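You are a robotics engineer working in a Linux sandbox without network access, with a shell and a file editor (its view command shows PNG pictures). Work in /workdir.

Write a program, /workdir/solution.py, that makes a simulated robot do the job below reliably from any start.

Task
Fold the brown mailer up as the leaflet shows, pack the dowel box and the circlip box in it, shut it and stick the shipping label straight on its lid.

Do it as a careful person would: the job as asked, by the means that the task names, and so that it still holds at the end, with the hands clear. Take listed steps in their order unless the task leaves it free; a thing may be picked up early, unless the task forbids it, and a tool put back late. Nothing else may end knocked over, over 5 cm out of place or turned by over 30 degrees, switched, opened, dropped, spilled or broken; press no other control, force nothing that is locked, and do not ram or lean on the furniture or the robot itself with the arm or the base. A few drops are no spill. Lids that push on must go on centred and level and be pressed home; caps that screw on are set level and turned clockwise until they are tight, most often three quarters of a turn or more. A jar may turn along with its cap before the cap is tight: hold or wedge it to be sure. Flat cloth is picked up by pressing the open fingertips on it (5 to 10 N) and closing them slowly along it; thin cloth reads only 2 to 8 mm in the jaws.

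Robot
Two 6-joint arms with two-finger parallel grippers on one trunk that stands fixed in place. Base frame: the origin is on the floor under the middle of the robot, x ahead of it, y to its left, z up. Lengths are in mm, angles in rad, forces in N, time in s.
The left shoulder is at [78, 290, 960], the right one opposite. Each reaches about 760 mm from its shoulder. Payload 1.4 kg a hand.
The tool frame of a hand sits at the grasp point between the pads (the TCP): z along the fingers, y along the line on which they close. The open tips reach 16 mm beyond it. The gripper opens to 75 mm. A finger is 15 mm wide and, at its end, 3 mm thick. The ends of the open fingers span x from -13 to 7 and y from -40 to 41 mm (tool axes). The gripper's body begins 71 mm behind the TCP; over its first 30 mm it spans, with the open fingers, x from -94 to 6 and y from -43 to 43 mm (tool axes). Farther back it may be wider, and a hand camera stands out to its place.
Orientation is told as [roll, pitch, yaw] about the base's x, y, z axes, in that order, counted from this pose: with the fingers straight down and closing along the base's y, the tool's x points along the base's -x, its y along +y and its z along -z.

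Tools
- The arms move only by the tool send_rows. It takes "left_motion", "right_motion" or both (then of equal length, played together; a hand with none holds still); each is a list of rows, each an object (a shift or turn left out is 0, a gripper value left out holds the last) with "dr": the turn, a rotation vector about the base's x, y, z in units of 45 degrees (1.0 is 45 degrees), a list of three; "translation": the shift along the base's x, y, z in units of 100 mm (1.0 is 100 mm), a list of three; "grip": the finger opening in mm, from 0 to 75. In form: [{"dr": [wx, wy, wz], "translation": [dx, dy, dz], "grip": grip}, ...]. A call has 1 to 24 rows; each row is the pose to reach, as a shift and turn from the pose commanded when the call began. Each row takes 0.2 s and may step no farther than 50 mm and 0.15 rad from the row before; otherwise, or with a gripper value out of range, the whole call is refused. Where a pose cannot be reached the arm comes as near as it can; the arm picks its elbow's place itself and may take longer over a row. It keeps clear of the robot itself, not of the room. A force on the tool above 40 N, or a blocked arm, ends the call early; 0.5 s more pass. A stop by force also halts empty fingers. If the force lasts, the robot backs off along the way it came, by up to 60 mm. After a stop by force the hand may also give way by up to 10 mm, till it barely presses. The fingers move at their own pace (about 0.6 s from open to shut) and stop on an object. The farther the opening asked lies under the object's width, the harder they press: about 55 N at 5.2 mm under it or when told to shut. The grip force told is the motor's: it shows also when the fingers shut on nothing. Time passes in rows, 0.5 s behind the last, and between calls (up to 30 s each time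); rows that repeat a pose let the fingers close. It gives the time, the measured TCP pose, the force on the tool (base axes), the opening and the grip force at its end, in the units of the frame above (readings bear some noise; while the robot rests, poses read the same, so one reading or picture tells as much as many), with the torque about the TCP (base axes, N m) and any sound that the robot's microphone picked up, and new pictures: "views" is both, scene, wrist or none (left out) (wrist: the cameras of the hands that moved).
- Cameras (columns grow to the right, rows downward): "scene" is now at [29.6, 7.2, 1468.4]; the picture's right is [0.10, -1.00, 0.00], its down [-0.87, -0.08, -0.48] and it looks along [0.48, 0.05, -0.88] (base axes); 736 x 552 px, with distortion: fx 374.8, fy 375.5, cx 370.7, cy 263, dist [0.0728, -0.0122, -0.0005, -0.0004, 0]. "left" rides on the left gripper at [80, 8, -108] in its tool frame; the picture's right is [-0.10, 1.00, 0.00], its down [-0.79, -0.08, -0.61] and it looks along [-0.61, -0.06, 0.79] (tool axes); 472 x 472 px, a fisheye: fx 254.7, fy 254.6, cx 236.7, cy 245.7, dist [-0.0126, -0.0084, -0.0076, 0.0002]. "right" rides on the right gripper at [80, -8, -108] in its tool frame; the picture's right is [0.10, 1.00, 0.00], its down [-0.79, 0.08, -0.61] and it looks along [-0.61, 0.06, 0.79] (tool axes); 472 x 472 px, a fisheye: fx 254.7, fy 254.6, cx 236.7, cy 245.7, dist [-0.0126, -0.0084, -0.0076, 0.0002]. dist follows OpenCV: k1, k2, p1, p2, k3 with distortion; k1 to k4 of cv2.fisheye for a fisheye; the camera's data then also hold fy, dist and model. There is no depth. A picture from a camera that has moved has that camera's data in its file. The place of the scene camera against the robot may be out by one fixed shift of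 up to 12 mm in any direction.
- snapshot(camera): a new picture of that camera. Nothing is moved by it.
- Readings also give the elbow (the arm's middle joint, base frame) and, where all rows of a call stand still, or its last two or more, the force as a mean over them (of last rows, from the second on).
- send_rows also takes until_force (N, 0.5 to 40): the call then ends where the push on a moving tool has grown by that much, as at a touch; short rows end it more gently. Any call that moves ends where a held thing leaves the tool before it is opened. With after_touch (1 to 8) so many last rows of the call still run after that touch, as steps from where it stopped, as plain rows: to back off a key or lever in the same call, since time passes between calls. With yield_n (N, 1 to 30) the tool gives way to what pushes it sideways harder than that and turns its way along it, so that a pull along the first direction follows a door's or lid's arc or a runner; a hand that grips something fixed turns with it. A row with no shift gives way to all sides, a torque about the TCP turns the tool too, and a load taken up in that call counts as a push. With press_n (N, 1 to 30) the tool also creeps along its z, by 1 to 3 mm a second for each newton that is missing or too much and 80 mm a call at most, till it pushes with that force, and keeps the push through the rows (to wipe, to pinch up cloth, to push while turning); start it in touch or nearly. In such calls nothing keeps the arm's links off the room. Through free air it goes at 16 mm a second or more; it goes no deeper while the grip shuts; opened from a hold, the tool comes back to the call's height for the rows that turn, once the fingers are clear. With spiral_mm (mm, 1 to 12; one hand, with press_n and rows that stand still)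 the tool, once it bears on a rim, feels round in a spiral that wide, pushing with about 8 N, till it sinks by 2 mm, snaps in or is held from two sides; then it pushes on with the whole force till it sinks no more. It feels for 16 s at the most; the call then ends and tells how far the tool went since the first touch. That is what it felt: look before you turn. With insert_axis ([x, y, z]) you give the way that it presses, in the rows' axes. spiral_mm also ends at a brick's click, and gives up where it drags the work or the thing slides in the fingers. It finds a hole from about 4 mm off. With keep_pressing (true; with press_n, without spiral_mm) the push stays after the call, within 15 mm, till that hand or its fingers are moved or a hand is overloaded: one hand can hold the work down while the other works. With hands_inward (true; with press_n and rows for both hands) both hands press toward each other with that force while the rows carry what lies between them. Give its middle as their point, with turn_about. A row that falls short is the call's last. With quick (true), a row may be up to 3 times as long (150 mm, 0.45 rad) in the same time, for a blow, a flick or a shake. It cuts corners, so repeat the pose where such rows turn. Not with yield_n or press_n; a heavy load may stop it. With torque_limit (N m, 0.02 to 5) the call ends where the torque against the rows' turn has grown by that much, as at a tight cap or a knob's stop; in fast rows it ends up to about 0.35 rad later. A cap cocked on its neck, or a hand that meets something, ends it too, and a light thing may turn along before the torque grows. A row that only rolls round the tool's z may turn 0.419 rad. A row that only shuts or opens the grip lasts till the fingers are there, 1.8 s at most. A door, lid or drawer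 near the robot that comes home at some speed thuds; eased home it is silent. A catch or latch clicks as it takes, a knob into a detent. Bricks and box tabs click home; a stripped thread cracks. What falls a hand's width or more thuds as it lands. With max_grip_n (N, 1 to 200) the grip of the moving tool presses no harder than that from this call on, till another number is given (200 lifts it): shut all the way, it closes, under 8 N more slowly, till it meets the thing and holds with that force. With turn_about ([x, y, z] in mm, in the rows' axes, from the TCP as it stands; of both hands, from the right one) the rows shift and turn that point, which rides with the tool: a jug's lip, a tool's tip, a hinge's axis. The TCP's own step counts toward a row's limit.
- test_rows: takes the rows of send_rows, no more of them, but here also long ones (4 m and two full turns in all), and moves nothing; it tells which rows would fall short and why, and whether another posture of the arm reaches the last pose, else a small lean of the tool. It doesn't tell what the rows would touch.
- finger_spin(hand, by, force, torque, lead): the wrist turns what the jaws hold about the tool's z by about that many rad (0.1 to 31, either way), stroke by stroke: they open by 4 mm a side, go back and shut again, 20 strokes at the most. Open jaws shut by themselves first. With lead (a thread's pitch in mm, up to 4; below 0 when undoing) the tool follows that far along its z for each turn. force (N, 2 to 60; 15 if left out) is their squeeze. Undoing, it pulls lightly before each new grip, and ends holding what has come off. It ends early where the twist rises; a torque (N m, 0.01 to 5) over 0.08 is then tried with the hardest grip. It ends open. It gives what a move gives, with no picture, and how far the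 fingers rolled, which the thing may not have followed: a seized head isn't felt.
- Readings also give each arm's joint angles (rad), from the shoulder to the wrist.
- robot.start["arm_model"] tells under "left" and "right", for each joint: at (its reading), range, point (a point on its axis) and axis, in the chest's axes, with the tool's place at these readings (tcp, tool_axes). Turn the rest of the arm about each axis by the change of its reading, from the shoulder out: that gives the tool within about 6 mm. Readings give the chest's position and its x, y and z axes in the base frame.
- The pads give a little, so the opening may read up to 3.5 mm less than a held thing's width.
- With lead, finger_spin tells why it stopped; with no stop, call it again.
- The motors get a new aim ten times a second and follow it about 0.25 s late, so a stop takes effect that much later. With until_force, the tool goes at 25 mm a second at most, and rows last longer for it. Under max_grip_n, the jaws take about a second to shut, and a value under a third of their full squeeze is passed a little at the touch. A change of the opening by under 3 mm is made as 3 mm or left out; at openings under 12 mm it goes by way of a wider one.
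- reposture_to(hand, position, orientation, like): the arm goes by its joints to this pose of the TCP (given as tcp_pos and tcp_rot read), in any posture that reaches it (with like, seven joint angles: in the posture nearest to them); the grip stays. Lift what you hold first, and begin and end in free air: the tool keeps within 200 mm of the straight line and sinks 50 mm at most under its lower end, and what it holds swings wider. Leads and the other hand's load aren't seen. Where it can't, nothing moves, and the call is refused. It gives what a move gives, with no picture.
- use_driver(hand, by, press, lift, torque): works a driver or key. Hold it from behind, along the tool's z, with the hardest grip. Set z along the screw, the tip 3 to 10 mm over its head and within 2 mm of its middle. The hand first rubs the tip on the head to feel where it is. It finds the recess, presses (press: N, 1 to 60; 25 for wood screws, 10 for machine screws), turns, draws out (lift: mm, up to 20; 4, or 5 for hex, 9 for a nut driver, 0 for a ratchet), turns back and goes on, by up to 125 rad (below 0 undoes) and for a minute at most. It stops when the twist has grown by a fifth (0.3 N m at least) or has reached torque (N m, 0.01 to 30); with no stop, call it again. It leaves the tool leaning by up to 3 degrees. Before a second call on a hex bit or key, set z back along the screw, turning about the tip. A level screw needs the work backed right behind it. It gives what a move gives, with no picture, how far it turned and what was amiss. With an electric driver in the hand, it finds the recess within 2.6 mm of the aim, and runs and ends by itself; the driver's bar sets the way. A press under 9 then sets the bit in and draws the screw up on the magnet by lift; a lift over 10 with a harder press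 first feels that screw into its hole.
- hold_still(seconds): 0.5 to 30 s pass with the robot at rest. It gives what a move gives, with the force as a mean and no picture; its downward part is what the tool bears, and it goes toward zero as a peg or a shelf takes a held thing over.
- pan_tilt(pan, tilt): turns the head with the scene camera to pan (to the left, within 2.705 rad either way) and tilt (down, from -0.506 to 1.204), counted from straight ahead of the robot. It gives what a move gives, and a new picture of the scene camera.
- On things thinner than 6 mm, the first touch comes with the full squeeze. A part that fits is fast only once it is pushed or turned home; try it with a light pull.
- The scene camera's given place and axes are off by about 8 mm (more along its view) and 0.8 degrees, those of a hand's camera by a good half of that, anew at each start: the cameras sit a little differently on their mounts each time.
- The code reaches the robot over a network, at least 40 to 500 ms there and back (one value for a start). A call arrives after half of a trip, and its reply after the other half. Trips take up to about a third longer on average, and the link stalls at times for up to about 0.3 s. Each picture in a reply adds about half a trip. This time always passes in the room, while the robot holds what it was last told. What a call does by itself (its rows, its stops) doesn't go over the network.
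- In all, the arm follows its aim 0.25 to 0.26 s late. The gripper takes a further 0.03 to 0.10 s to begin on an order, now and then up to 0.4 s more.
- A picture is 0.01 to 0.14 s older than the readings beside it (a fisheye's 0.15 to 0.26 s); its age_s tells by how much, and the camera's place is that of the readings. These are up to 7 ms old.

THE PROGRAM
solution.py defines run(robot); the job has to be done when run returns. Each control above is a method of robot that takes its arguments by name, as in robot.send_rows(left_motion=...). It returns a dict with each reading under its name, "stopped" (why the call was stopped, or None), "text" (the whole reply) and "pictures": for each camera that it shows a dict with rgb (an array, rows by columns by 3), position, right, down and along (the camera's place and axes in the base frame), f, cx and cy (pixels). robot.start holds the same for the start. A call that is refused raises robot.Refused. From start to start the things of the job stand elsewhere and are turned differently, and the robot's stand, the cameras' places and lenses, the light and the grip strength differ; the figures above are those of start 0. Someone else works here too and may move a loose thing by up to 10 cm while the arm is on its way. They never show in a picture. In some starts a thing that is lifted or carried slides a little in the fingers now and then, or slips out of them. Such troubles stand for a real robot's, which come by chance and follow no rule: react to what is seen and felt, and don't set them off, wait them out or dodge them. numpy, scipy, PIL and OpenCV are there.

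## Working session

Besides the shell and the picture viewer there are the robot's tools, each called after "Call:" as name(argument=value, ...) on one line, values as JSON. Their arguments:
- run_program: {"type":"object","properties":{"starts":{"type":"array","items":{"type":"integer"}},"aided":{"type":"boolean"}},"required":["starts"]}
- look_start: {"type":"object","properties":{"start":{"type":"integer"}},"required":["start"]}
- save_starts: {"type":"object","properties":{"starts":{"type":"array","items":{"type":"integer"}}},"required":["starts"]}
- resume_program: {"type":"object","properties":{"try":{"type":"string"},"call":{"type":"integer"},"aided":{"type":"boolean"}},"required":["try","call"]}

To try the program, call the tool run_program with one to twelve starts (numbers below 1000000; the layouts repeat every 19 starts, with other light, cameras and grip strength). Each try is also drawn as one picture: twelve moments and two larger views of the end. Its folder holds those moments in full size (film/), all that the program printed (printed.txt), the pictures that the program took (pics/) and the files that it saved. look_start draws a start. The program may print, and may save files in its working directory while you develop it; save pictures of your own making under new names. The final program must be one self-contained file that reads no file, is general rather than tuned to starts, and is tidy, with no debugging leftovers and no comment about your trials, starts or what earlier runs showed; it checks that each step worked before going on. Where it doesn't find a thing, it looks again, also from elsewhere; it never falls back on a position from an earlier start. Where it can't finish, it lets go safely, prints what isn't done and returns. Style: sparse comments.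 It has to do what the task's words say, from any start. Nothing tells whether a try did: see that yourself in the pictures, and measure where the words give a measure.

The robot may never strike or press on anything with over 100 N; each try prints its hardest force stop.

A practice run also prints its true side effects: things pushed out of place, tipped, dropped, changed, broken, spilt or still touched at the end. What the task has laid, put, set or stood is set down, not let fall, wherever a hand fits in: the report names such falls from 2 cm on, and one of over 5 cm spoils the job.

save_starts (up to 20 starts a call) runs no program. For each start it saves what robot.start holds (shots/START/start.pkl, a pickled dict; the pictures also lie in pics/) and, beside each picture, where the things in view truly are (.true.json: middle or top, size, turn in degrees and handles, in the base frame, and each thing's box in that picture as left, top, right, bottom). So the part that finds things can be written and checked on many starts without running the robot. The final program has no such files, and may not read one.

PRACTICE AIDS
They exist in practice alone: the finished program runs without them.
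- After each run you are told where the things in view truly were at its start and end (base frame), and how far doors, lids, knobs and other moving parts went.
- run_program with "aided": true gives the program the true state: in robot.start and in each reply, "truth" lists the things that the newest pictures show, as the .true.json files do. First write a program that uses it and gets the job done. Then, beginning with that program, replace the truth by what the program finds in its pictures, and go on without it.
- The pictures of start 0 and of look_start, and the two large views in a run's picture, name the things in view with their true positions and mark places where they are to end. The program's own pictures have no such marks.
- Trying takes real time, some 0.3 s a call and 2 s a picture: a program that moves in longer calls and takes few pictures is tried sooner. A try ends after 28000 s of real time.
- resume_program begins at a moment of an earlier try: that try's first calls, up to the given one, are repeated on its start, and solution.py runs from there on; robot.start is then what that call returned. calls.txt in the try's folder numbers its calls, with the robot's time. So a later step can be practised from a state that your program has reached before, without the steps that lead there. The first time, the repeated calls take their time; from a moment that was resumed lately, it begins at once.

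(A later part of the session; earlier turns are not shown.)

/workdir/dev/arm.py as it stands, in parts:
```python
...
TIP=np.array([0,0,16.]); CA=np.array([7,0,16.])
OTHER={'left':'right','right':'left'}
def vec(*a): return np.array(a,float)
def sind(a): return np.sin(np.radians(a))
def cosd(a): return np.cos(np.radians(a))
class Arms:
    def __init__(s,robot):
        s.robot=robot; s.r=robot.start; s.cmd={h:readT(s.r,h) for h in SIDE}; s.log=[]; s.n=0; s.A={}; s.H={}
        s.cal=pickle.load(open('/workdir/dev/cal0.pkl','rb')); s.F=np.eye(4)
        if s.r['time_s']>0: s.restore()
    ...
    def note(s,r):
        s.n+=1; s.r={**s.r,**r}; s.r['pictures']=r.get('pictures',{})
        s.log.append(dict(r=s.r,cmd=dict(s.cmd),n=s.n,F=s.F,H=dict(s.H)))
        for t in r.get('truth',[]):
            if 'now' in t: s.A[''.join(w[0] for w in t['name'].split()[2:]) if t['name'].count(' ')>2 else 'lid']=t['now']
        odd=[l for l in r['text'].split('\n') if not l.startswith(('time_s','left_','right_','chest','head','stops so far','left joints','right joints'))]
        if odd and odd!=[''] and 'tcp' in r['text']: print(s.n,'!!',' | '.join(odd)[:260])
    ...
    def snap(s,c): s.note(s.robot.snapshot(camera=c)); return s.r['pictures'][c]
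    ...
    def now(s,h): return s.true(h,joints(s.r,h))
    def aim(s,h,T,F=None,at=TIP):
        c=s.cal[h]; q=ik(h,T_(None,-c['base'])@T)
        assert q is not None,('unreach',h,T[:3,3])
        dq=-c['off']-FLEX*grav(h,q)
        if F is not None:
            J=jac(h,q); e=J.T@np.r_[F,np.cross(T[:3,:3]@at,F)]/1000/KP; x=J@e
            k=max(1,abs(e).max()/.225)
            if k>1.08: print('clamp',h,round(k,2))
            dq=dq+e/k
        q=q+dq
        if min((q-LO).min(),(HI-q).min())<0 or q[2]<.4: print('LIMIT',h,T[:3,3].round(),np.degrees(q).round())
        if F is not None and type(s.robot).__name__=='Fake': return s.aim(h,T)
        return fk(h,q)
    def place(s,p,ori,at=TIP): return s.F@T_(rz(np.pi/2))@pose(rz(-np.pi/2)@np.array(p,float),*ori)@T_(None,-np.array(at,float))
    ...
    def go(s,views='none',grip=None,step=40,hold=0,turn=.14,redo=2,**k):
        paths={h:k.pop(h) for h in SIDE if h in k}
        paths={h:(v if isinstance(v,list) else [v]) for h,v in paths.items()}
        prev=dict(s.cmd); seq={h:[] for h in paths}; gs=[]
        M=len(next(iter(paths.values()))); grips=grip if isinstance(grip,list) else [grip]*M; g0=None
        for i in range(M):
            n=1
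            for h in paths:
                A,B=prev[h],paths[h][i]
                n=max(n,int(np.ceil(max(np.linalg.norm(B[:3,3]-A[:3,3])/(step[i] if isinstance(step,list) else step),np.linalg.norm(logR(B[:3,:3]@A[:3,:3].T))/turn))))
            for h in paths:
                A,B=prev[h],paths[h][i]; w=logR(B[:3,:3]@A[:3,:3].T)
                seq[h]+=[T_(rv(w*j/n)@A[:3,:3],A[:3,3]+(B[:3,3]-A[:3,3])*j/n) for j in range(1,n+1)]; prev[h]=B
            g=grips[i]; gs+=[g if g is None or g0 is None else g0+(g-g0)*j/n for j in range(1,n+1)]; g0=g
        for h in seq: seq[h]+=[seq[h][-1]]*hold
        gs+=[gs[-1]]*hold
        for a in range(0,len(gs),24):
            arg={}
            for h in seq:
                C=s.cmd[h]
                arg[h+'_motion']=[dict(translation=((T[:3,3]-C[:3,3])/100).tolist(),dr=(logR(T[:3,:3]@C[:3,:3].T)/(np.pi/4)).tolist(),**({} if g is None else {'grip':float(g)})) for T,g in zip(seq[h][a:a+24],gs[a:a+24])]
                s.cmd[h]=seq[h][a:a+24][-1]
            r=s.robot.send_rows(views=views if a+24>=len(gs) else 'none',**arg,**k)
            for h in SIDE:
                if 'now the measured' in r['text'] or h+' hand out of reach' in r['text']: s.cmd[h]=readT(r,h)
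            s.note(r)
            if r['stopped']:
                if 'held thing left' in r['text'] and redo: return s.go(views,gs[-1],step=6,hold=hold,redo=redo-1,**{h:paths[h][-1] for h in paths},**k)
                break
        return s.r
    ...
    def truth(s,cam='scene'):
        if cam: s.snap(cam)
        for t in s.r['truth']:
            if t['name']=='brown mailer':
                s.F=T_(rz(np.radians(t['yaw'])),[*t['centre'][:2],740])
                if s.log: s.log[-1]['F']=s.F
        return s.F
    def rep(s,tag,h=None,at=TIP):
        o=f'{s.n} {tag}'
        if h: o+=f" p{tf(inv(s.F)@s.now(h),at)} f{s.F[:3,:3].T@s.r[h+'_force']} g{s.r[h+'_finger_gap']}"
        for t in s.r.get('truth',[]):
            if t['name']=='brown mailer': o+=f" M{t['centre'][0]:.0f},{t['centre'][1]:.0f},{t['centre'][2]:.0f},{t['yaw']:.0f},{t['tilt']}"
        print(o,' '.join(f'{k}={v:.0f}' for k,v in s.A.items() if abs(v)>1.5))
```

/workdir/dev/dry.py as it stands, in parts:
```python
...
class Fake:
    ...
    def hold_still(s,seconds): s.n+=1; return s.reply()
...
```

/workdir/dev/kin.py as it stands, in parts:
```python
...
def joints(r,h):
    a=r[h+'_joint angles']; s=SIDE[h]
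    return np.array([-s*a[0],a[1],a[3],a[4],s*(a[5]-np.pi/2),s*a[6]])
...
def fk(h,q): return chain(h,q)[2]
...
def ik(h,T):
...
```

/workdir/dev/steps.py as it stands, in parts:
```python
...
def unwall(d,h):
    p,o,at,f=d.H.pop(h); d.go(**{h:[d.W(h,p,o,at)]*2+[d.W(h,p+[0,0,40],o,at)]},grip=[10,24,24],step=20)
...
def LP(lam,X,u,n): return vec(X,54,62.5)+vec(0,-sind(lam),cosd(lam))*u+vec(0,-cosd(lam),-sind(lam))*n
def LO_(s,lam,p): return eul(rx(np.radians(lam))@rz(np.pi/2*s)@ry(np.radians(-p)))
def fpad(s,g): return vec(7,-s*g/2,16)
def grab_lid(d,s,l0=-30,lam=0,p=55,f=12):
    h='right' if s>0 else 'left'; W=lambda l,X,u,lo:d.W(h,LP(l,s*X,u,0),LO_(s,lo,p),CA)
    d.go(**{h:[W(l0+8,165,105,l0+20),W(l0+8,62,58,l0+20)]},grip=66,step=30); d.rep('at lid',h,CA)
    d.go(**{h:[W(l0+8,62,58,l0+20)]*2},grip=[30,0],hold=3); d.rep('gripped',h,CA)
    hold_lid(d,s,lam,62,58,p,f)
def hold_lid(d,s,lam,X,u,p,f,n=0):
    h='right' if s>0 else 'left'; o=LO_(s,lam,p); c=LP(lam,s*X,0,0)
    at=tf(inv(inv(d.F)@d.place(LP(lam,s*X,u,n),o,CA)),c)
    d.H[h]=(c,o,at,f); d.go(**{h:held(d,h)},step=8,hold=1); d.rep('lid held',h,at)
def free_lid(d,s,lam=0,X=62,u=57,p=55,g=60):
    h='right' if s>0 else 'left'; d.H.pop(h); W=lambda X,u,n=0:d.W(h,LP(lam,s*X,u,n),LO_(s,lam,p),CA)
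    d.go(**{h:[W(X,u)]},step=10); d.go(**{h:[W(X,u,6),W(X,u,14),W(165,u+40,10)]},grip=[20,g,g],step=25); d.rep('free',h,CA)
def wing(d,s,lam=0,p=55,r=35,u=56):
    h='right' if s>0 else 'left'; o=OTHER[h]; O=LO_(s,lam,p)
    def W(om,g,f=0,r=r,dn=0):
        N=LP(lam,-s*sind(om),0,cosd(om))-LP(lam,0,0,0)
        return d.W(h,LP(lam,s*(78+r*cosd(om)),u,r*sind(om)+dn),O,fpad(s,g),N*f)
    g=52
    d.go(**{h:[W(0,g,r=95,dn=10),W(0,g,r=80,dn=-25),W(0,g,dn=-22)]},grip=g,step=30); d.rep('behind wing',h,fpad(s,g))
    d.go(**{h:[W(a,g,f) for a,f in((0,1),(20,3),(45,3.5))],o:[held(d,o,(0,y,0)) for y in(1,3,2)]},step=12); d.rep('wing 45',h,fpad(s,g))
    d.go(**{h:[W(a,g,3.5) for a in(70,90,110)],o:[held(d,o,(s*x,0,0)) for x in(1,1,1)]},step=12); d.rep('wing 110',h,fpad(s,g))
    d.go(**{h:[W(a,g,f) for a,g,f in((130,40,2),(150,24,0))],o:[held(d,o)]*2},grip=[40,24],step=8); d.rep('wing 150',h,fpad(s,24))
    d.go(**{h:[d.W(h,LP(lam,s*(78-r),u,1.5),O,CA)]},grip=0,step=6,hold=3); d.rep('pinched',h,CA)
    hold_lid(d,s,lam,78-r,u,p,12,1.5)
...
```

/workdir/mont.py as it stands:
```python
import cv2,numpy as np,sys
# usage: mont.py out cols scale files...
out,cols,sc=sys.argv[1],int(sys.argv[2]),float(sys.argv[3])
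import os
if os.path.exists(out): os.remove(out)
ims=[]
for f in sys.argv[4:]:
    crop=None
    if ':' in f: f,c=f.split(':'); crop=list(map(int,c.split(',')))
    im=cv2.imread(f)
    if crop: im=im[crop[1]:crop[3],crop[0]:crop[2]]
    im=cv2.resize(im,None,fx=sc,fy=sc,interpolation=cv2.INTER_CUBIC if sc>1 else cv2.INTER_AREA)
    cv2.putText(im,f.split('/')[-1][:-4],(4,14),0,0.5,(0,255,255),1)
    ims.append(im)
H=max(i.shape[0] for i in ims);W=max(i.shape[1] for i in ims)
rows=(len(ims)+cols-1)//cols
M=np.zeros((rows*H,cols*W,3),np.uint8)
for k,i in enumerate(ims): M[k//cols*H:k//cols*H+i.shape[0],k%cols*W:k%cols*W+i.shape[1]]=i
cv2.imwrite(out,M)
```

View /workdir/v/a.png

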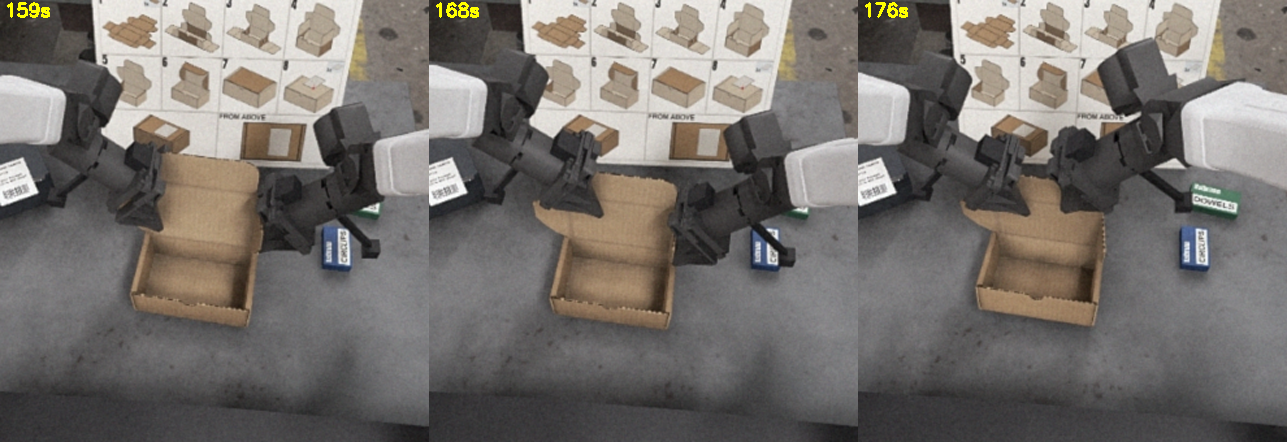

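```bash
cd /workdir; python - <<'E'
s=open('dev/steps.py').read()
a=s.index('def hold_lid'); b=s.index('def free_lid')
s=s[:a]+'''def against(d,h,P=None,F=None):
    """holder's command, also bearing force F that the other hand applies at P"""
    p,o,at,f=d.H[h]; T=d.place(p,o,at); G=vec(0,-2,-f); M=np.cross(T[:3,:3]@at,d.F[:3,:3]@G)
    if P is not None: M=M+np.cross(tf(d.F,P)-T[:3,3],d.F[:3,:3]@-F); G=G-F
    return d.aim(h,T,d.F[:3,:3]@G,vec(0,0,0),M)
def hold_lid(d,s,lam,X,u,p,f,n=0):
    h='right' if s>0 else 'left'; o=LO_(s,lam,p); c=LP(lam,s*X*.6,0,0)
    at=tf(inv(inv(d.F)@d.place(LP(lam,s*X,u,n),o,CA)),c)
    d.H[h]=(c,o,at,f); d.go(**{h:against(d,h)},step=8,hold=1); d.rep('lid held',h,at)
'''+s[b:]
a=s.index('def wing(d')
s=s[:a]+'''def wing(d,s,lam=0,p=55,r=38,u=56):
    h='right' if s>0 else 'left'; o=OTHER[h]; O=LO_(s,lam,p)
    P=lambda X,n:LP(lam,s*X,u,n); N=lambda om:LP(lam,-s*sind(om),0,cosd(om))-LP(lam,0,0,0)
    W=lambda X,n,g,F=None:d.W(h,P(X,n),O,fpad(s,g),F)
    def run(L,tag):
        d.go(**{h:[W(X,n,g,N(om)*f) for X,n,g,om,f in L],o:[against(d,o,P(X,n),N(om)*f*.8) for X,n,g,om,f in L]},grip=[l[2] for l in L],step=10); d.rep(tag,h,fpad(s,L[-1][2]))
    g=52
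    d.go(**{h:[W(173,10,g),W(158,-25,g),W(116,-22,g)]},grip=g,step=30); d.rep('behind wing',h,fpad(s,g))
    run([(116,-2,g,0,1),(114,12,g,20,3),(106,26,g,45,3.5)],'wing 45')
    run([(92,35,g,70,3.5),(76,37,50,95,3),(62,33,38,100,2.5)],'wing 120')
    run([(54,26,28,90,1.5),(51,16,18,90,0)],'wing 150')
    d.go(**{h:[d.W(h,P(51,1.5),O,CA)]},grip=0,step=6,hold=3); d.rep('pinched',h,CA)
    hold_lid(d,s,lam,51,u,p,18,1.5)
def tuck(d,s,lam=0,p=42,X=25):
    h='right' if s>0 else 'left'; o=OTHER[h]; O=LO_(s,lam,p)
    P=lambda t,n,X=X:LP(lam,s*X,104.5+t,n); N=lambda th:LP(lam,0,-sind(th),cosd(th))-LP(lam,0,0,0)
    W=lambda t,n,g,F=None,X=X:d.W(h,P(t,n,X),O,fpad(s,g),F)
    def run(L,tag):
        d.go(**{h:[W(t,n,g,N(th)*f) for t,n,g,th,f in L],o:[against(d,o,P(t,n),N(th)*f*.8) for t,n,g,th,f in L]},grip=[l[2] for l in L],step=10); d.rep(tag,h,fpad(s,L[-1][2]))
    g=52
    d.go(**{h:[W(25,-15,g,X=130),W(30,-20,g,X=70),W(36,-18,g)]},grip=g,step=30); d.rep('behind tuck',h,fpad(s,g))
    run([(36,-2,g,0,1),(35,11,g,20,4.5),(28,26,g,45,5)],'tuck 45')
    run([(14,36,g,70,5),(-2,38,50,92,5),(-17,34,39,100,4)],'tuck 116')
    run([(-28,27,29,90,2.5),(-33,16,18,90,0)],'tuck 150')
    d.go(**{h:[d.W(h,P(-33,1.5),O,CA)]},grip=0,step=6,hold=3); d.rep('pinched',h,CA)
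'''
s=s.replace('def grab_lid(d,s,l0=-30,lam=0,p=55,f=12)','def grab_lid(d,s,l0=-30,lam=0,p=55,f=18)')
open('dev/steps.py','w').write(s)
s=open('dev/arm.py').read()
s=s.replace('def aim(s,h,T,F=None,at=TIP):','def aim(s,h,T,F=None,at=TIP,M=0):').replace('np.cross(T[:3,:3]@at,F)]','np.cross(T[:3,:3]@at,F)+M]')
s=s.replace("for k,v in s.A.items() if abs(v)>1.5))","for k,v in s.A.items() if abs(v)>1.5 and (not s.show or k in s.show)))").replace("s.A={}; s.H={}","s.A={}; s.H={}; s.show=None")
open('dev/arm.py','w').write(s)
E
cat > solution.py <<'E'
import sys; sys.path.insert(0,'/workdir/dev')
from steps import *
@wrap
def run(d):
    d.truth(None); d.show='lid tf rlw llw'.split()
    d.go(left=[d.W('left',(-150,0,130),(-40,-35,0),CA)],grip=66)
    grab_lid(d,-1); unwall(d,'right'); d.go(right=[d.W('right',(150,-30,130),(90,-40,0),CA)]); d.truth(None)
    wing(d,1); d.snap('scene')
    if d.r['right_finger_gap']<1 and d.r['time_s']>300: return
    free_lid(d,-1); d.truth(None); wing(d,-1); d.snap('scene')
    if d.r['left_finger_gap']<1 and d.r['time_s']>300: return
    free_lid(d,1,X=51); d.truth(None); tuck(d,1); d.snap('scene')
E
python dev/dry.py 071 146
```

```text
restored 0.0 146 /workdir/runs/071_start0/cmd.pkl
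real 11
dry ok 176 calls 43 s
```

Call:
resume_program(try="071_start0", call=146, aided=true)

```text
start 0: the program ran to its end; ended at 403 s after 22 calls; force stops 0; side effects: mb mailer lid is still touched; mb mailer flap is still touched; picture: runs/073_start0/film.png
truly, at the start (base frame, mm): brown mailer middle [323.0, 43.0, 741.0], turned -91.0 degrees; dowel box middle [564.0, -256.0, 748.0], turned -102.0 degrees; brown mailer inside top [327.0, 42.0, 743.0], turned -91.0 degrees; circlip box middle [464.0, -216.0, 749.0], turned -3.0 degrees; shipping label middle [511.0, 326.0, 815.0], turned -60.0 degrees; brown mailer left outer wall middle [325.0, 162.0, 741.0], turned to -0.0 degrees (shut 90.0, open 0.0); brown mailer left wall top middle [326.0, 195.0, 741.0], turned to 0.0 degrees (shut 90.0, open 0.0); brown mailer left front ear middle [242.0, 153.0, 741.0], turned to -0.0 degrees (shut 90.0, open 0.0); brown mailer left inner wall middle [326.0, 229.0, 741.0], turned to 0.0 degrees (shut 90.0, open 0.0); brown mailer left back ear middle [408.0, 150.0, 741.0], turned to 0.0 degrees (shut 90.0, open 0.0); brown mailer front wall middle [239.0, 44.0, 741.0], turned to 0.0 degrees (shut 90.0, open 0.0); brown mailer back wall middle [408.0, 41.0, 741.0], turned to -0.0 degrees (shut 90.0, open 0.0); brown mailer left lid wing middle [493.0, 139.0, 741.0], turned to 0.0 degrees (shut 90.0, open 0.0); brown mailer lid middle [491.0, 40.0, 741.0], turned to -0.0 degrees (shut 90.0, open 0.0); brown mailer right front ear middle [238.0, -65.0, 741.0], turned to -0.0 degrees (shut 90.0, open 0.0); brown mailer right outer wall middle [321.0, -76.0, 741.0], turned to -0.0 degrees (shut 90.0, open 0.0)
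truly, at the end (base frame, mm): brown mailer middle [230.0, -27.0, 797.0], turned -108.0 degrees; dowel box middle [564.0, -256.0, 748.0], turned -102.0 degrees; brown mailer inside top [232.0, -28.0, 793.0], turned -108.0 degrees; circlip box middle [464.0, -216.0, 749.0], turned -3.0 degrees; shipping label middle [511.0, 326.0, 815.0], turned -60.0 degrees; brown mailer right lid wing middle [288.0, -150.0, 786.0], turned to -10.0 degrees (shut 90.0, open 0.0); brown mailer left lid wing middle [348.0, 39.0, 791.0], turned to -6.3 degrees (shut 90.0, open 0.0); brown mailer left wall top middle [314.0, 35.0, 801.0], turned to 91.4 degrees (shut 90.0, open 0.0); brown mailer right wall top middle [262.0, -127.0, 797.0], turned to 85.3 degrees (shut 90.0, open 0.0); brown mailer left outer wall middle [287.0, 48.0, 800.0], turned to 89.5 degrees (shut 90.0, open 0.0); brown mailer left inner wall middle [285.0, 41.0, 800.0], turned to 88.0 degrees (shut 90.0, open 0.0); brown mailer left front ear middle [283.0, 44.0, 830.0], turned to 89.5 degrees (shut 90.0, open 0.0); brown mailer right inner wall middle [235.0, -114.0, 796.0], turned to 94.0 degrees (shut 90.0, open 0.0); brown mailer right outer wall middle [232.0, -121.0, 796.0], turned to 89.5 degrees (shut 90.0, open 0.0); brown mailer lid middle [315.0, -55.0, 790.0], turned to 57.7 degrees (shut 90.0, open 0.0); brown mailer tuck flap middle [349.0, -67.0, 860.0], turned to 11.1 degrees (shut 90.0, open 0.0)
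truly, parts that move: brown mailer left outer wall turns from 90 (shut) to 0 (open) degrees: -0 at the start, -0 to 89.6 on the way, 89.5 at the end; brown mailer left wall top turns from 90 (shut) to 0 (open) degrees: 0 at the start, 0 to 91.4 on the way, 91.4 at the end; brown mailer left front ear turns from 90 (shut) to 0 (open) degrees: -0 at the start, -0 to 89.5 on the way, 89.5 at the end; brown mailer left inner wall turns from 90 (shut) to 0 (open) degrees: 0 at the start, 0 to 99.3 on the way, 88 at the end; brown mailer left back ear turns from 90 (shut) to 0 (open) degrees: 0 at the start, 0 to 89.5 on the way, 89.5 at the end; brown mailer front wall turns from 90 (shut) to 0 (open) degrees: 0 at the start, 0 to 91.3 on the way, 89.8 at the end; brown mailer back wall turns from 90 (shut) to 0 (open) degrees: -0 at the start, -0 to 91.3 on the way, 90.2 at the end; brown mailer left lid wing turns from 90 (shut) to 0 (open) degrees: 0 at the start, -15.5 to 10.5 on the way, -6.3 at the end
restored 0.0 146 /workdir/runs/071_start0/cmd.pkl
148 at lid p[-64.3  75.2 114.5] f[ 0.2  1.  -0.4] g66.0 M385,-5,741,-93,0 lid=-30
149 gripped p[-61.9  63.1 118.6] f[-1.3 -1.3  1.6] g2.2 M389,-6,741,-93,0 lid=-3
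150 lid held p[-42.7  53.2  53.7] f[-2.5  2.6 16.2] g2.2 M389,-6,741,-93,0 lid=-2
153 behind wing p[115.6  76.5 117.5] f[ 1.  -0.6  0.4] g51.6 M387,-7,741,-93,0 lid=-2
154 wing 45 p[ 96.3  12.4 117.8] f[ 0.2  0.7 -0.5] g51.6 M345,-11,741,-102,0 lid=-12
155 wing 120 p[ 53.1  21.4 125.7] f[ 0.9  0.  -0.1] g37.7 M322,6,742,-110,1 llw=2 lid=-17
156 wing 150 p[ 49.7  32.  123.6] f[1.8 0.1 3.8] g16.1 M330,2,750,-104,9 llw=10 lid=-10 tf=10
157 pinched p[ 53.4  36.1 126. ] f[ 1.3 -0.8  6.3] g2.9 M354,-14,748,-98,7 llw=3 lid=-3
158 lid held p[37.7 26.1 62.8] f[ 3.3  1.5 26.1] g2.6 M362,-15,742,-98,0 llw=4 lid=-11
161 free p[-166.3   41.   157.6] f[ 0.7 -2.1 -0.7] g59.5 M326,-30,794,-96,80 llw=2 rlw=-20 lid=70
162 behind wing p[-116.7   74.6  118.4] f[-0.6 -0.7 -0.5] g51.6 M326,-30,794,-96,80 llw=-16 rlw=-20 lid=70
163 wing 45 p[-97.2  12.3 118.3] f[0.5 1.6 0.1] g51.6 M231,-15,794,-116,80 llw=-4 rlw=-7 lid=40 tf=2
164 wing 120 p[-53.7  21.2 126.8] f[ 0.4 -1.6 -0.2] g38.2 M226,-16,795,-113,84 llw=-4 rlw=-7 lid=48 tf=5
165 wing 150 p[-49.5  35.3 119.2] f[-0.4 -2.7 -0.3] g18.0 M230,-27,797,-108,88 llw=-6 rlw=-10 lid=58 tf=11
166 pinched p[-50.6  51.4 119.2] f[-0.5 -1.4  0.2] g0.0 M230,-27,797,-108,88 llw=-6 rlw=-10 lid=58 tf=11
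167 lid held p[-95.4 -16.1 -11.9] f[0.4 1.4 0.8] g0.0 M230,-27,797,-108,88 llw=-6 rlw=-10 lid=58 tf=11
real 118
```

```bash
cd /workdir; ls runs/073*/film; python - <<'E'
import pickle,glob,numpy as np,sys
sys.path.insert(0,'dev')
from arm import *
for run in('072','073'):
    c=pickle.load(open(glob.glob(f'runs/{run}*/cmd.pkl')[0],'rb'))
    for k,cmd,n,F,H in c:
        if 149<=n<=156:
            r={'left_joint angles':k[:7]}; q=joints(r,'left'); qc=ik('left',cmd['left'])
            print(run,n,tf(inv(F)@fk('left',q),CA),tf(inv(F)@cmd['left'],CA),np.degrees(qc-q), np.degrees(q))
E
python mont.py v/a.png 4 0.6 runs/073*/film/0[0-7]*.png
```

```text
00_349s.png
01_349s.png
02_368s.png
03_368s.png
04_381s.png
05_381s.png
06_402s.png
07_402s.png
08_402s.png
09_402s.png
10_403s.png
11_403s.png
072 149 [-67.6  59.4 120.9] [-67.3  71.9 118.1] [-0.4 -0.1 -0.1 -3.1  2.4 -0.7] [-12.5  38.   94.7  31.3 -67.3 -61. ]
072 150 [-71.2  50.8 115.1] [-93.3  24.6  70.1] [-0.7  2.8  2.   3.7  8.   0.1] [-15.9  33.2  97.1  32.7 -54.9 -61.4]
072 151 [-71.2  50.6 115. ] [-93.3  24.6  70.1] [-0.7  2.8  2.   3.6  8.   0.1] [-15.9  33.2  97.1  32.8 -54.9 -61.4]
072 152 [-72.1  48.5 115. ] [-94.2  22.6  70.1] [-0.7  2.8  2.   3.6  8.   0.1] [-15.9  33.2  97.1  32.8 -54.9 -61.4]
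072 153 [-72.3  48.6 114.9] [-94.2  22.6  70.1] [-0.7  2.8  2.   3.6  8.   0.1] [-15.9  33.2  97.1  32.8 -54.8 -61.4]
072 154 [-71.5  49.9 115.4] [-94.8  41.4  72.4] [-0.3  2.7  1.7  0.3  8.7  0.2] [-16.1  33.5  96.2  33.8 -54.6 -62.5]
072 155 [-71.9  49.  115.4] [-88.4  24.3  72.2] [-0.9  3.2  1.6  3.   6.6  0.9] [-16.1  33.2  96.8  33.3 -54.5 -62.1]
072 156 [-87.4  43.9  88.5] [-93.4  24.6  69.8] [-0.5  1.5  1.   2.5  1.7 -0.1] [-16.3  34.9  97.4  34.1 -48.5 -61.1]
073 149 [-67.3  59.3 121.1] [-67.3  71.9 118.1] [-0.3  0.3 -0.7 -2.2  2.1 -1.1] [-12.6  37.6  95.3  30.4 -67.  -60.7]
073 150 [-72.3  49.8 112.9] [-113.6   -8.9   42.8] [-1.2  4.6  3.9  7.9 13.1  1.1] [-15.8  33.5  97.   33.1 -54.9 -61.4]
073 151 [-71.7  48.4 113.5] [-113.6   -8.9   42.8] [-1.1  4.7  3.9  7.6 13.1  1. ] [-15.9  33.4  97.   33.4 -54.9 -61.3]
073 152 [-73.4  46.2 113.4] [-115.5  -11.    42.8] [-1.   4.7  3.9  7.6 13.   1. ] [-16.   33.4  97.   33.4 -54.8 -61.3]
073 153 [-73.4  46.2 113.4] [-115.5  -11.    42.8] [-1.   4.7  3.9  7.6 13.   1. ] [-16.   33.4  97.   33.4 -54.8 -61.3]
073 154 [-111.     5.4   44.6] [-110.2    4.7   44.5] [-0.1 -0.1  0.2 -0.2 -0.1  0. ] [-17.1  38.5  99.4  38.8 -41.7 -59.4]
073 155 [-106.    -9.2   45.5] [-105.5  -11.5   44.9] [ 0.   0.2  0.1  0.2 -0.4  0.1] [-17.8  38.4 100.1  40.7 -43.  -60. ]
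073 156 [-110.4   -5.3   45. ] [-113.8   -9.1   42.2] [0.1 0.3 0.1 0.7 0.6 0.3] [-17.3  38.3 100.1  40.4 -42.4 -60.4]
```

View /workdir/v/a.png

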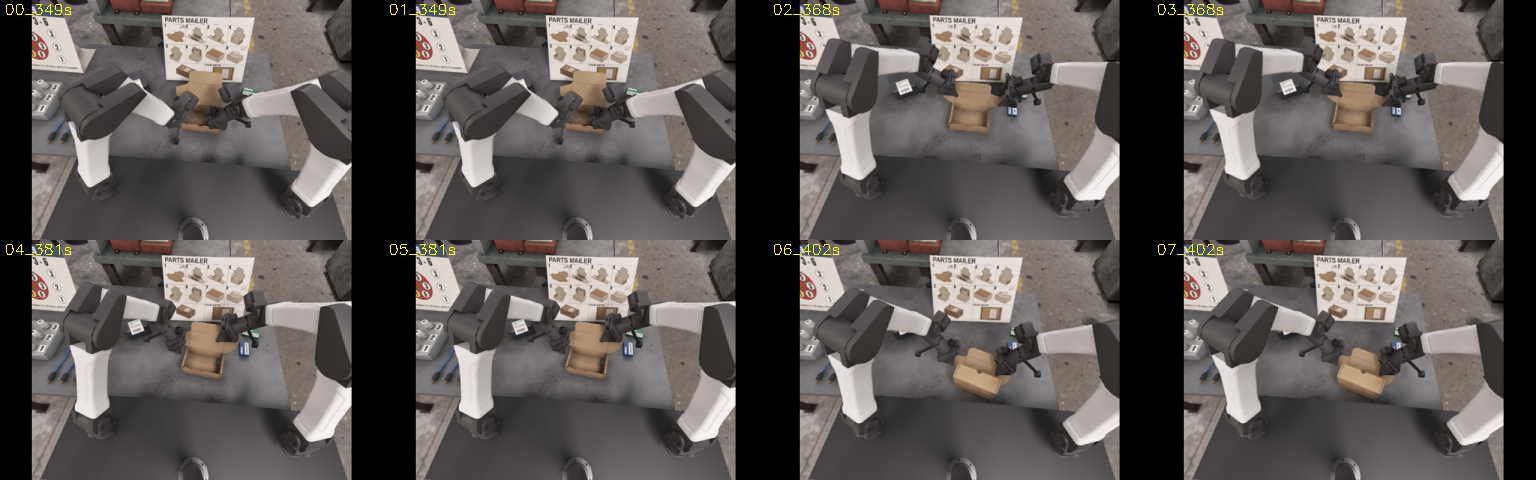

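```bash
cd /workdir; python - <<'E'
s=open('dev/arm.py').read()
s=s.replace("**({} if g is None else {'grip':float(g)})","**({} if g is None or (len(seq)>1 and h in s.H) else {'grip':float(g)})")
open('dev/arm.py','w').write(s)
E
python dev/dry.py 071 146
```

```text
restored 0.0 146 /workdir/runs/071_start0/cmd.pkl
real 11
dry ok 176 calls 43 s
```

Call:
resume_program(try="071_start0", call=146, aided=true)

```text
start 0: the program ran to its end; ended at 381 s after 13 calls; force stops 0; side effects: mb mailer lid is still touched; mb mailer left dust is still touched; mb mailer right side is still touched; mb mailer right dust is still touched; picture: runs/074_start0/film.png
truly, at the start (base frame, mm): brown mailer middle [323.0, 43.0, 741.0], turned -91.0 degrees; dowel box middle [564.0, -256.0, 748.0], turned -102.0 degrees; brown mailer inside top [327.0, 42.0, 743.0], turned -91.0 degrees; circlip box middle [464.0, -216.0, 749.0], turned -3.0 degrees; shipping label middle [511.0, 326.0, 815.0], turned -60.0 degrees; brown mailer left outer wall middle [325.0, 162.0, 741.0], turned to -0.0 degrees (shut 90.0, open 0.0); brown mailer left wall top middle [326.0, 195.0, 741.0], turned to 0.0 degrees (shut 90.0, open 0.0); brown mailer left front ear middle [242.0, 153.0, 741.0], turned to -0.0 degrees (shut 90.0, open 0.0); brown mailer left inner wall middle [326.0, 229.0, 741.0], turned to 0.0 degrees (shut 90.0, open 0.0); brown mailer left back ear middle [408.0, 150.0, 741.0], turned to 0.0 degrees (shut 90.0, open 0.0); brown mailer front wall middle [239.0, 44.0, 741.0], turned to 0.0 degrees (shut 90.0, open 0.0); brown mailer back wall middle [408.0, 41.0, 741.0], turned to -0.0 degrees (shut 90.0, open 0.0); brown mailer left lid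 wing middle [493.0, 139.0, 741.0], turned to 0.0 degrees (shut 90.0, open 0.0); brown mailer lid middle [491.0, 40.0, 741.0], turned to -0.0 degrees (shut 90.0, open 0.0); brown mailer right front ear middle [238.0, -65.0, 741.0], turned to -0.0 degrees (shut 90.0, open 0.0); brown mailer right outer wall middle [321.0, -76.0, 741.0], turned to -0.0 degrees (shut 90.0, open 0.0)
truly, at the end (base frame, mm): brown mailer middle [388.0, -8.0, 741.0], turned -92.0 degrees; dowel box middle [564.0, -256.0, 748.0], turned -102.0 degrees; brown mailer inside top [392.0, -8.0, 743.0], turned -92.0 degrees; circlip box middle [464.0, -216.0, 749.0], turned -3.0 degrees; shipping label middle [511.0, 326.0, 815.0], turned -60.0 degrees; brown mailer right lid wing middle [419.0, -78.0, 856.0], turned to 108.7 degrees (shut 90.0, open 0.0); brown mailer left lid wing middle [445.0, 90.0, 855.0], turned to 0.5 degrees (shut 90.0, open 0.0); brown mailer right wall top middle [386.0, -93.0, 803.0], turned to 80.0 degrees (shut 90.0, open 0.0); brown mailer right inner wall middle [386.0, -89.0, 774.0], turned to 99.2 degrees (shut 90.0, open 0.0); brown mailer right outer wall middle [386.0, -96.0, 772.0], turned to 89.6 degrees (shut 90.0, open 0.0); brown mailer lid middle [443.0, -9.0, 855.0], turned to -2.8 degrees (shut 90.0, open 0.0); brown mailer left wall top middle [391.0, 78.0, 803.0], turned to 80.0 degrees (shut 90.0, open 0.0); brown mailer tuck flap middle [447.0, -9.0, 934.0], turned to -5.1 degrees (shut 90.0, open 0.0); brown mailer back wall middle [442.0, -9.0, 772.0], turned to 91.3 degrees (shut 90.0, open 0.0); brown mailer left inner wall middle [391.0, 74.0, 774.0], turned to 99.2 degrees (shut 90.0, open 0.0); brown mailer left outer wall middle [391.0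, 81.0, 772.0], turned to 89.6 degrees (shut 90.0, open 0.0)
truly, parts that move: brown mailer left outer wall turns from 90 (shut) to 0 (open) degrees: -0 at the start, -0 to 89.6 on the way, 89.6 at the end; brown mailer left wall top turns from 90 (shut) to 0 (open) degrees: 0 at the start, 0 to 80 on the way, 80 at the end; brown mailer left front ear turns from 90 (shut) to 0 (open) degrees: -0 at the start, -0 to 89.5 on the way, 89.5 at the end; brown mailer left inner wall turns from 90 (shut) to 0 (open) degrees: 0 at the start, 0 to 99.3 on the way, 99.2 at the end; brown mailer left back ear turns from 90 (shut) to 0 (open) degrees: 0 at the start, 0 to 89.5 on the way, 89.5 at the end; brown mailer front wall turns from 90 (shut) to 0 (open) degrees: 0 at the start, 0 to 91.3 on the way, 89.7 at the end; brown mailer back wall turns from 90 (shut) to 0 (open) degrees: -0 at the start, -0 to 91.3 on the way, 91.3 at the end; brown mailer left lid wing turns from 90 (shut) to 0 (open) degrees: 0 at the start, -1.2 to 1.7 on the way, 0.5 at the end
restored 0.0 146 /workdir/runs/071_start0/cmd.pkl
148 at lid p[-64.9  75.4 115.7] f[ 0.3 -0.2  0. ] g66.0 M385,-5,741,-93,0 lid=-30
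149 gripped p[-62.7  62.9 119.6] f[-1.6 -2.5  1.7] g2.2 M388,-6,741,-93,0 lid=-3
150 lid held p[-43.7  53.5  54.9] f[-2.7  2.2 16.7] g2.2 M388,-6,741,-93,0 lid=-2
153 behind wing p[116.4  77.3 118.8] f[1.1 1.5 0.4] g51.6 M387,-6,741,-93,0 lid=-2
154 wing 45 p[103.8  25.1 117.3] f[ 1.7  3.2 -0.6] g51.6 M386,-6,741,-93,0 llw=2 rlw=55 lid=-2
155 wing 120 p[ 57.1  15.6 120.8] f[ 2.1 -3.3  0.1] g38.4 M386,-6,741,-93,0 llw=2 rlw=130 lid=-2
156 wing 150 p[ 49.9  26.4 117.8] f[ 1.2 -2.2 -0.1] g18.0 M386,-6,742,-93,0 llw=2 rlw=148 lid=-2
157 pinched p[ 50.3  34.8 116.7] f[ 0.5 -4.   0.4] g0.0 M388,-8,741,-92,0 rlw=152 lid=-3 tf=-5
158 lid held p[66.7 15.5 22.2] f[ 3.2 -2.2 11.9] g0.0 M388,-8,741,-92,0 rlw=109 lid=-3 tf=-5
real 61
```

```bash
cd /workdir; sed -i 's/def fpad(s,g): return vec(7,-s\*g\/2,16)/def fpad(s,g): return vec(7,s*g\/2,16)/' dev/steps.py;  python dev/dry.py 071 146
```

```text
restored 0.0 146 /workdir/runs/071_start0/cmd.pkl
real 8
dry ok 176 calls 40 s
```

Call:
resume_program(try="071_start0", call=146, aided=true)

```text
start 0: the program ran to its end; ended at 416 s after 30 calls; force stops 0; side effects: mb mailer lid is still touched; mb mailer left dust is still touched; mb mailer flap is still touched; picture: runs/075_start0/film.png
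truly, at the start (base frame, mm): brown mailer middle [323.0, 43.0, 741.0], turned -91.0 degrees; dowel box middle [564.0, -256.0, 748.0], turned -102.0 degrees; brown mailer inside top [327.0, 42.0, 743.0], turned -91.0 degrees; circlip box middle [464.0, -216.0, 749.0], turned -3.0 degrees; shipping label middle [511.0, 326.0, 815.0], turned -60.0 degrees; brown mailer left outer wall middle [325.0, 162.0, 741.0], turned to -0.0 degrees (shut 90.0, open 0.0); brown mailer left wall top middle [326.0, 195.0, 741.0], turned to 0.0 degrees (shut 90.0, open 0.0); brown mailer left front ear middle [242.0, 153.0, 741.0], turned to -0.0 degrees (shut 90.0, open 0.0); brown mailer left inner wall middle [326.0, 229.0, 741.0], turned to 0.0 degrees (shut 90.0, open 0.0); brown mailer left back ear middle [408.0, 150.0, 741.0], turned to 0.0 degrees (shut 90.0, open 0.0); brown mailer front wall middle [239.0, 44.0, 741.0], turned to 0.0 degrees (shut 90.0, open 0.0); brown mailer back wall middle [408.0, 41.0, 741.0], turned to -0.0 degrees (shut 90.0, open 0.0); brown mailer left lid wing middle [493.0, 139.0, 741.0], turned to 0.0 degrees (shut 90.0, open 0.0); brown mailer lid middle [491.0, 40.0, 741.0], turned to -0.0 degrees (shut 90.0, open 0.0); brown mailer right front ear middle [238.0, -65.0, 741.0], turned to -0.0 degrees (shut 90.0, open 0.0); brown mailer right outer wall middle [321.0, -76.0, 741.0], turned to -0.0 degrees (shut 90.0, open 0.0)
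truly, at the end (base frame, mm): brown mailer middle [387.0, -5.0, 741.0], turned -94.0 degrees; dowel box middle [564.0, -256.0, 748.0], turned -102.0 degrees; brown mailer inside top [391.0, -6.0, 743.0], turned -94.0 degrees; circlip box middle [464.0, -216.0, 749.0], turned -3.0 degrees; shipping label middle [511.0, 326.0, 815.0], turned -60.0 degrees; brown mailer left lid wing middle [439.0, 46.0, 855.0], turned to 172.0 degrees (shut 90.0, open 0.0); brown mailer tuck flap middle [434.0, -9.0, 934.0], turned to 6.1 degrees (shut 90.0, open 0.0); brown mailer lid middle [438.0, -9.0, 855.0], turned to -0.1 degrees (shut 90.0, open 0.0); brown mailer right lid wing middle [411.0, -79.0, 855.0], turned to 103.5 degrees (shut 90.0, open 0.0); brown mailer left wall top middle [393.0, 80.0, 803.0], turned to 80.0 degrees (shut 90.0, open 0.0); brown mailer left inner wall middle [393.0, 76.0, 774.0], turned to 99.2 degrees (shut 90.0, open 0.0); brown mailer left outer wall middle [393.0, 83.0, 772.0], turned to 89.6 degrees (shut 90.0, open 0.0); brown mailer back wall middle [440.0, -9.0, 772.0], turned to 91.3 degrees (shut 90.0, open 0.0); brown mailer left front ear middle [363.0, 82.0, 771.0], turned to 89.5 degrees (shut 90.0, open 0.0); brown mailer right wall top middle [380.0, -90.0, 803.0], turned to 80.0 degrees (shut 90.0, open 0.0); brown mailer front wall middle [333.0, -1.0, 772.0], turned to 89.9 degrees (shut 90.0, open 0.0)
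truly, parts that move: brown mailer left outer wall turns from 90 (shut) to 0 (open) degrees: -0 at the start, -0 to 89.6 on the way, 89.6 at the end; brown mailer left wall top turns from 90 (shut) to 0 (open) degrees: 0 at the start, 0 to 80 on the way, 80 at the end; brown mailer left front ear turns from 90 (shut) to 0 (open) degrees: -0 at the start, -0 to 89.5 on the way, 89.5 at the end; brown mailer left inner wall turns from 90 (shut) to 0 (open) degrees: 0 at the start, 0 to 99.3 on the way, 99.2 at the end; brown mailer left back ear turns from 90 (shut) to 0 (open) degrees: 0 at the start, 0 to 89.5 on the way, 89.5 at the end; brown mailer front wall turns from 90 (shut) to 0 (open) degrees: 0 at the start, 0 to 91.3 on the way, 89.9 at the end; brown mailer back wall turns from 90 (shut) to 0 (open) degrees: -0 at the start, -0 to 91.3 on the way, 91.3 at the end; brown mailer left lid wing turns from 90 (shut) to 0 (open) degrees: 0 at the start, -1.2 to 172 on the way, 172 at the end
restored 0.0 146 /workdir/runs/071_start0/cmd.pkl
148 at lid p[-63.7  75.5 115.2] f[ 0.2  1.2 -0.7] g66.0 M385,-5,741,-93,0 lid=-31
149 gripped p[-61.4  62.9 119.2] f[-1.7 -1.1  2.3] g2.2 M388,-6,741,-93,0 lid=-4
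150 lid held p[-43.3  53.3  54.8] f[-1.7  1.5 16.7] g2.2 M388,-6,741,-93,0 
153 behind wing p[116.2  75.6 117.6] f[0.1 1.6 0.2] g51.6 M387,-6,741,-93,0 
154 wing 45 p[102.7  27.6 117.8] f[ 2.5  2.7 -0.5] g51.4 M387,-6,741,-93,0 rlw=57 lid=-2
155 wing 120 p[ 57.6  17.9 119.5] f[ 1.1 -2.   0.6] g37.7 M387,-6,741,-93,0 rlw=129 lid=-2
156 wing 150 p[ 55.4  35.4 119.1] f[ 1.6 -0.8  0.1] g18.0 M386,-6,741,-94,0 llw=2 rlw=154 lid=-2
157 pinched p[ 56.5  48.8 118.9] f[ 2.9 -1.1  1.8] g5.5 M386,-6,741,-94,0 llw=2 rlw=172 lid=-2
158 lid held p[41.1 46.5 57.7] f[ 2.9  0.4 21. ] g5.5 M386,-6,741,-94,0 llw=2 rlw=172 lid=-2
161 free p[-164.5   44.2  160.9] f[ 0.2 -2.5 -0.4] g60.2 M386,-6,742,-94,0 rlw=172
162 behind wing p[-116.5   75.7  117.3] f[0.4 2.1 0.2] g52.3 M386,-6,742,-94,0 rlw=172
163 wing 45 p[-105.    27.6  118.3] f[-1.7  2.2  0.2] g52.1 M388,-5,741,-95,0 llw=57 rlw=172
164 wing 120 p[-57.4  18.3 120. ] f[ 0.2  0.5 -0.2] g37.9 M388,-4,742,-95,0 llw=129 rlw=172
165 wing 150 p[-56.8  37.  119.4] f[-2.1 -2.9  0.7] g18.0 M387,-4,742,-95,0 llw=153 rlw=172
166 pinched p[-56.7  50.4 118.9] f[-2.5 -1.1  1.4] g5.8 M387,-4,742,-95,0 llw=172 rlw=172
167 lid held p[-42.   50.3  57.5] f[-4.1  0.  18.6] g5.5 M387,-4,742,-95,0 llw=172 rlw=172
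170 free p[164.9  42.2 156.9] f[ 0.  -2.  -1.6] g60.5 M387,-5,741,-94,0 llw=172 rlw=104
171 behind tuck p[ 27.4  69.8 203. ] f[ 0.3 -1.1  0.2] g52.3 M387,-5,741,-94,0 llw=172 rlw=104
172 tuck 45 p[ 27.2  51.8 200.5] f[1.1 6.7 5.7] g51.8 M387,-5,741,-94,0 llw=172 rlw=104 tf=7
173 tuck 116 p[ 21.6  67.4 186.6] f[ 3.9  3.8 10.8] g38.6 M387,-5,741,-94,0 llw=172 rlw=104 tf=6
174 tuck 150 p[ 20.3  75.9 170.8] f[2.9 2.3 7.8] g17.8 M387,-5,741,-94,0 llw=172 rlw=104 tf=6
175 pinched p[ 23.6  75.8 147.8] f[1.5 2.6 1.3] g0.0 M387,-5,741,-94,0 llw=172 rlw=104 tf=6
real 186
```

```bash
cd /workdir; python - <<'E'
s=open('dev/steps.py').read()
s=s.replace("run([(36,-2,g,0,1),(35,11,g,20,4.5),(28,26,g,45,5)],'tuck 45')","run([(36,-4,g,0,1),(37,6,g,5,7),(37,18,g,15,8.5)],'tuck 20'); run([(30,28,g,45,6.5)],'tuck 45')")
s+='''
def shut(d,s,p=42,X=25):
    h='right' if s>0 else 'left'
    def G(l,f):
        o=LO_(s,l,p); c=LP(l,s*X*.5,0,0); at=tf(inv(inv(d.F)@d.place(LP(l,s*X,71.5,1.5),o,CA)),c)
        return d.W(h,c,o,at,(0,0,-f))
    d.go(**{h:[G(l,5) for l in(0,12,24,35)]},step=10,hold=1); d.rep('lid 35',h,CA)
    def Vp(l,dl,lo,D=27,p=p):
        a=D/cosd(l-lo); g=D*(np.tan(np.radians(l-lo))+np.tan(np.radians(lo-dl)))+5
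        return d.W(h,LP(l,s*X,104.5-a,-1.5),LO_(s,lo,p),fpad(-s,g),(LP(l,0,0,1)-LP(l,0,0,0))*2.5),g
    L=[Vp(42,28,35,31),Vp(52,20,35,29,p-4),Vp(62,14,35,27,p-8),Vp(72,10,35,25,p-12)]
    d.go(**{h:[l[0] for l in L]},grip=[l[1] for l in L],step=6,hold=1); d.rep('V',h,fpad(-s,L[-1][1]))
    R=lambda l,g,f:d.W(h,LP(l,s*X*.5,76,-1.5),LO_(s,30,p-12),fpad(-s,g),(0,0,-f))
    d.go(**{h:[R(78,45,3),R(86,52,4),R(90,52,6)]},grip=[45,52,52],step=6,hold=1); d.rep('down',h,fpad(-s,52))
    d.go(**{h:[R(90,52,14)]},step=8,hold=2); d.rep('pressed',h,fpad(-s,52))
    d.note(d.robot.hold_still(seconds=4)); d.rep('dwell')
    d.go(**{h:[R(90,52,0),R(60,52,0),R(35,52,0)]},step=10,hold=1); d.rep('lifted',h,fpad(-s,52))
'''
open('dev/steps.py','w').write(s)
E
cat > solution.py <<'E'
import sys; sys.path.insert(0,'/workdir/dev')
from steps import *
@wrap
def run(d):
    d.truth(None); d.show='lid tf rlw llw'.split()
    tuck(d,1)
    if d.r['right_finger_gap']<1 and d.r['time_s']>300: return
    free_lid(d,-1,X=51); d.go(left=[d.W('left',(-240,30,180),(-90,-40,0),CA)]); d.truth(None); shut(d,1); d.snap('scene')
E
python dev/dry.py 075 170
```

```text
restored 0.0 170 /workdir/runs/075_start0/cmd.pkl
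clamp left 1.1
real 6
dry ok 186 calls 25 s
```

Call:
resume_program(try="075_start0", call=170, aided=true)

```text
start 0: the program ran to its end; ended at 418 s after 6 calls; force stops 0; side effects: mb mailer lid is still touched; mb mailer left dust is still touched; mb mailer flap is still touched; picture: runs/076_start0/film.png
truly, at the start (base frame, mm): brown mailer middle [323.0, 43.0, 741.0], turned -91.0 degrees; dowel box middle [564.0, -256.0, 748.0], turned -102.0 degrees; brown mailer inside top [327.0, 42.0, 743.0], turned -91.0 degrees; circlip box middle [464.0, -216.0, 749.0], turned -3.0 degrees; shipping label middle [511.0, 326.0, 815.0], turned -60.0 degrees; brown mailer left outer wall middle [325.0, 162.0, 741.0], turned to -0.0 degrees (shut 90.0, open 0.0); brown mailer left wall top middle [326.0, 195.0, 741.0], turned to 0.0 degrees (shut 90.0, open 0.0); brown mailer left front ear middle [242.0, 153.0, 741.0], turned to -0.0 degrees (shut 90.0, open 0.0); brown mailer left inner wall middle [326.0, 229.0, 741.0], turned to 0.0 degrees (shut 90.0, open 0.0); brown mailer left back ear middle [408.0, 150.0, 741.0], turned to 0.0 degrees (shut 90.0, open 0.0); brown mailer front wall middle [239.0, 44.0, 741.0], turned to 0.0 degrees (shut 90.0, open 0.0); brown mailer back wall middle [408.0, 41.0, 741.0], turned to -0.0 degrees (shut 90.0, open 0.0); brown mailer left lid wing middle [493.0, 139.0, 741.0], turned to 0.0 degrees (shut 90.0, open 0.0); brown mailer lid middle [491.0, 40.0, 741.0], turned to -0.0 degrees (shut 90.0, open 0.0); brown mailer right front ear middle [238.0, -65.0, 741.0], turned to -0.0 degrees (shut 90.0, open 0.0); brown mailer right outer wall middle [321.0, -76.0, 741.0], turned to -0.0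 degrees (shut 90.0, open 0.0)
truly, at the end (base frame, mm): brown mailer middle [385.0, -5.0, 741.0], turned -95.0 degrees; dowel box middle [564.0, -256.0, 748.0], turned -102.0 degrees; brown mailer inside top [389.0, -5.0, 743.0], turned -95.0 degrees; circlip box middle [464.0, -216.0, 749.0], turned -3.0 degrees; shipping label middle [511.0, 326.0, 815.0], turned -60.0 degrees; brown mailer left lid wing middle [438.0, 46.0, 855.0], turned to 172.0 degrees (shut 90.0, open 0.0); brown mailer tuck flap middle [432.0, -9.0, 934.0], turned to 6.0 degrees (shut 90.0, open 0.0); brown mailer lid middle [436.0, -9.0, 855.0], turned to 0.1 degrees (shut 90.0, open 0.0); brown mailer right lid wing middle [408.0, -79.0, 855.0], turned to 103.5 degrees (shut 90.0, open 0.0); brown mailer left wall top middle [393.0, 80.0, 803.0], turned to 80.0 degrees (shut 90.0, open 0.0); brown mailer left inner wall middle [392.0, 76.0, 774.0], turned to 99.2 degrees (shut 90.0, open 0.0); brown mailer left outer wall middle [393.0, 83.0, 772.0], turned to 89.6 degrees (shut 90.0, open 0.0); brown mailer back wall middle [438.0, -9.0, 772.0], turned to 91.3 degrees (shut 90.0, open 0.0); brown mailer left front ear middle [362.0, 83.0, 771.0], turned to 89.5 degrees (shut 90.0, open 0.0); brown mailer right wall top middle [378.0, -90.0, 803.0], turned to 80.0 degrees (shut 90.0, open 0.0); brown mailer right inner wall middle [378.0, -86.0, 774.0], turned to 99.2 degrees (shut 90.0, open 0.0)
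truly, parts that move: brown mailer left outer wall turns from 90 (shut) to 0 (open) degrees: -0 at the start, -0 to 89.6 on the way, 89.6 at the end; brown mailer left wall top turns from 90 (shut) to 0 (open) degrees: 0 at the start, 0 to 80 on the way, 80 at the end; brown mailer left front ear turns from 90 (shut) to 0 (open) degrees: -0 at the start, -0 to 89.5 on the way, 89.5 at the end; brown mailer left inner wall turns from 90 (shut) to 0 (open) degrees: 0 at the start, 0 to 99.3 on the way, 99.2 at the end; brown mailer left back ear turns from 90 (shut) to 0 (open) degrees: 0 at the start, 0 to 89.5 on the way, 89.5 at the end; brown mailer front wall turns from 90 (shut) to 0 (open) degrees: 0 at the start, 0 to 91.3 on the way, 89.9 at the end; brown mailer back wall turns from 90 (shut) to 0 (open) degrees: -0 at the start, -0 to 91.3 on the way, 91.3 at the end; brown mailer left lid wing turns from 90 (shut) to 0 (open) degrees: 0 at the start, -1.2 to 172 on the way, 172 at the end
restored 0.0 170 /workdir/runs/075_start0/cmd.pkl
171 behind tuck p[ 28.   69.6 203.6] f[-0.1 -1.1 -0.5] g52.3 M387,-5,741,-94,0 llw=172 rlw=104
clamp left 1.1
172 tuck 20 p[ 26.7  45.2 200.9] f[1.9 9.2 3.2] g51.6 M385,-4,741,-95,0 llw=172 tf=7 rlw=104
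173 tuck 45 p[ 27.5  47.4 200.2] f[0.9 7.3 5.6] g51.6 M385,-4,741,-95,0 llw=172 tf=7 rlw=104
174 tuck 116 p[ 22.4  65.6 183.5] f[ 2.2  6.1 12.4] g38.4 M385,-5,741,-95,0 llw=172 tf=6 rlw=104
175 tuck 150 p[ 24.3  72.9 162.9] f[2.7 3.2 6.9] g17.0 M385,-5,741,-95,0 llw=172 tf=6 rlw=104
176 pinched p[ 23.8  72.6 145.7] f[0.8 2.4 1.7] g0.0 M385,-5,741,-95,0 llw=172 tf=6 rlw=104
real 34
```

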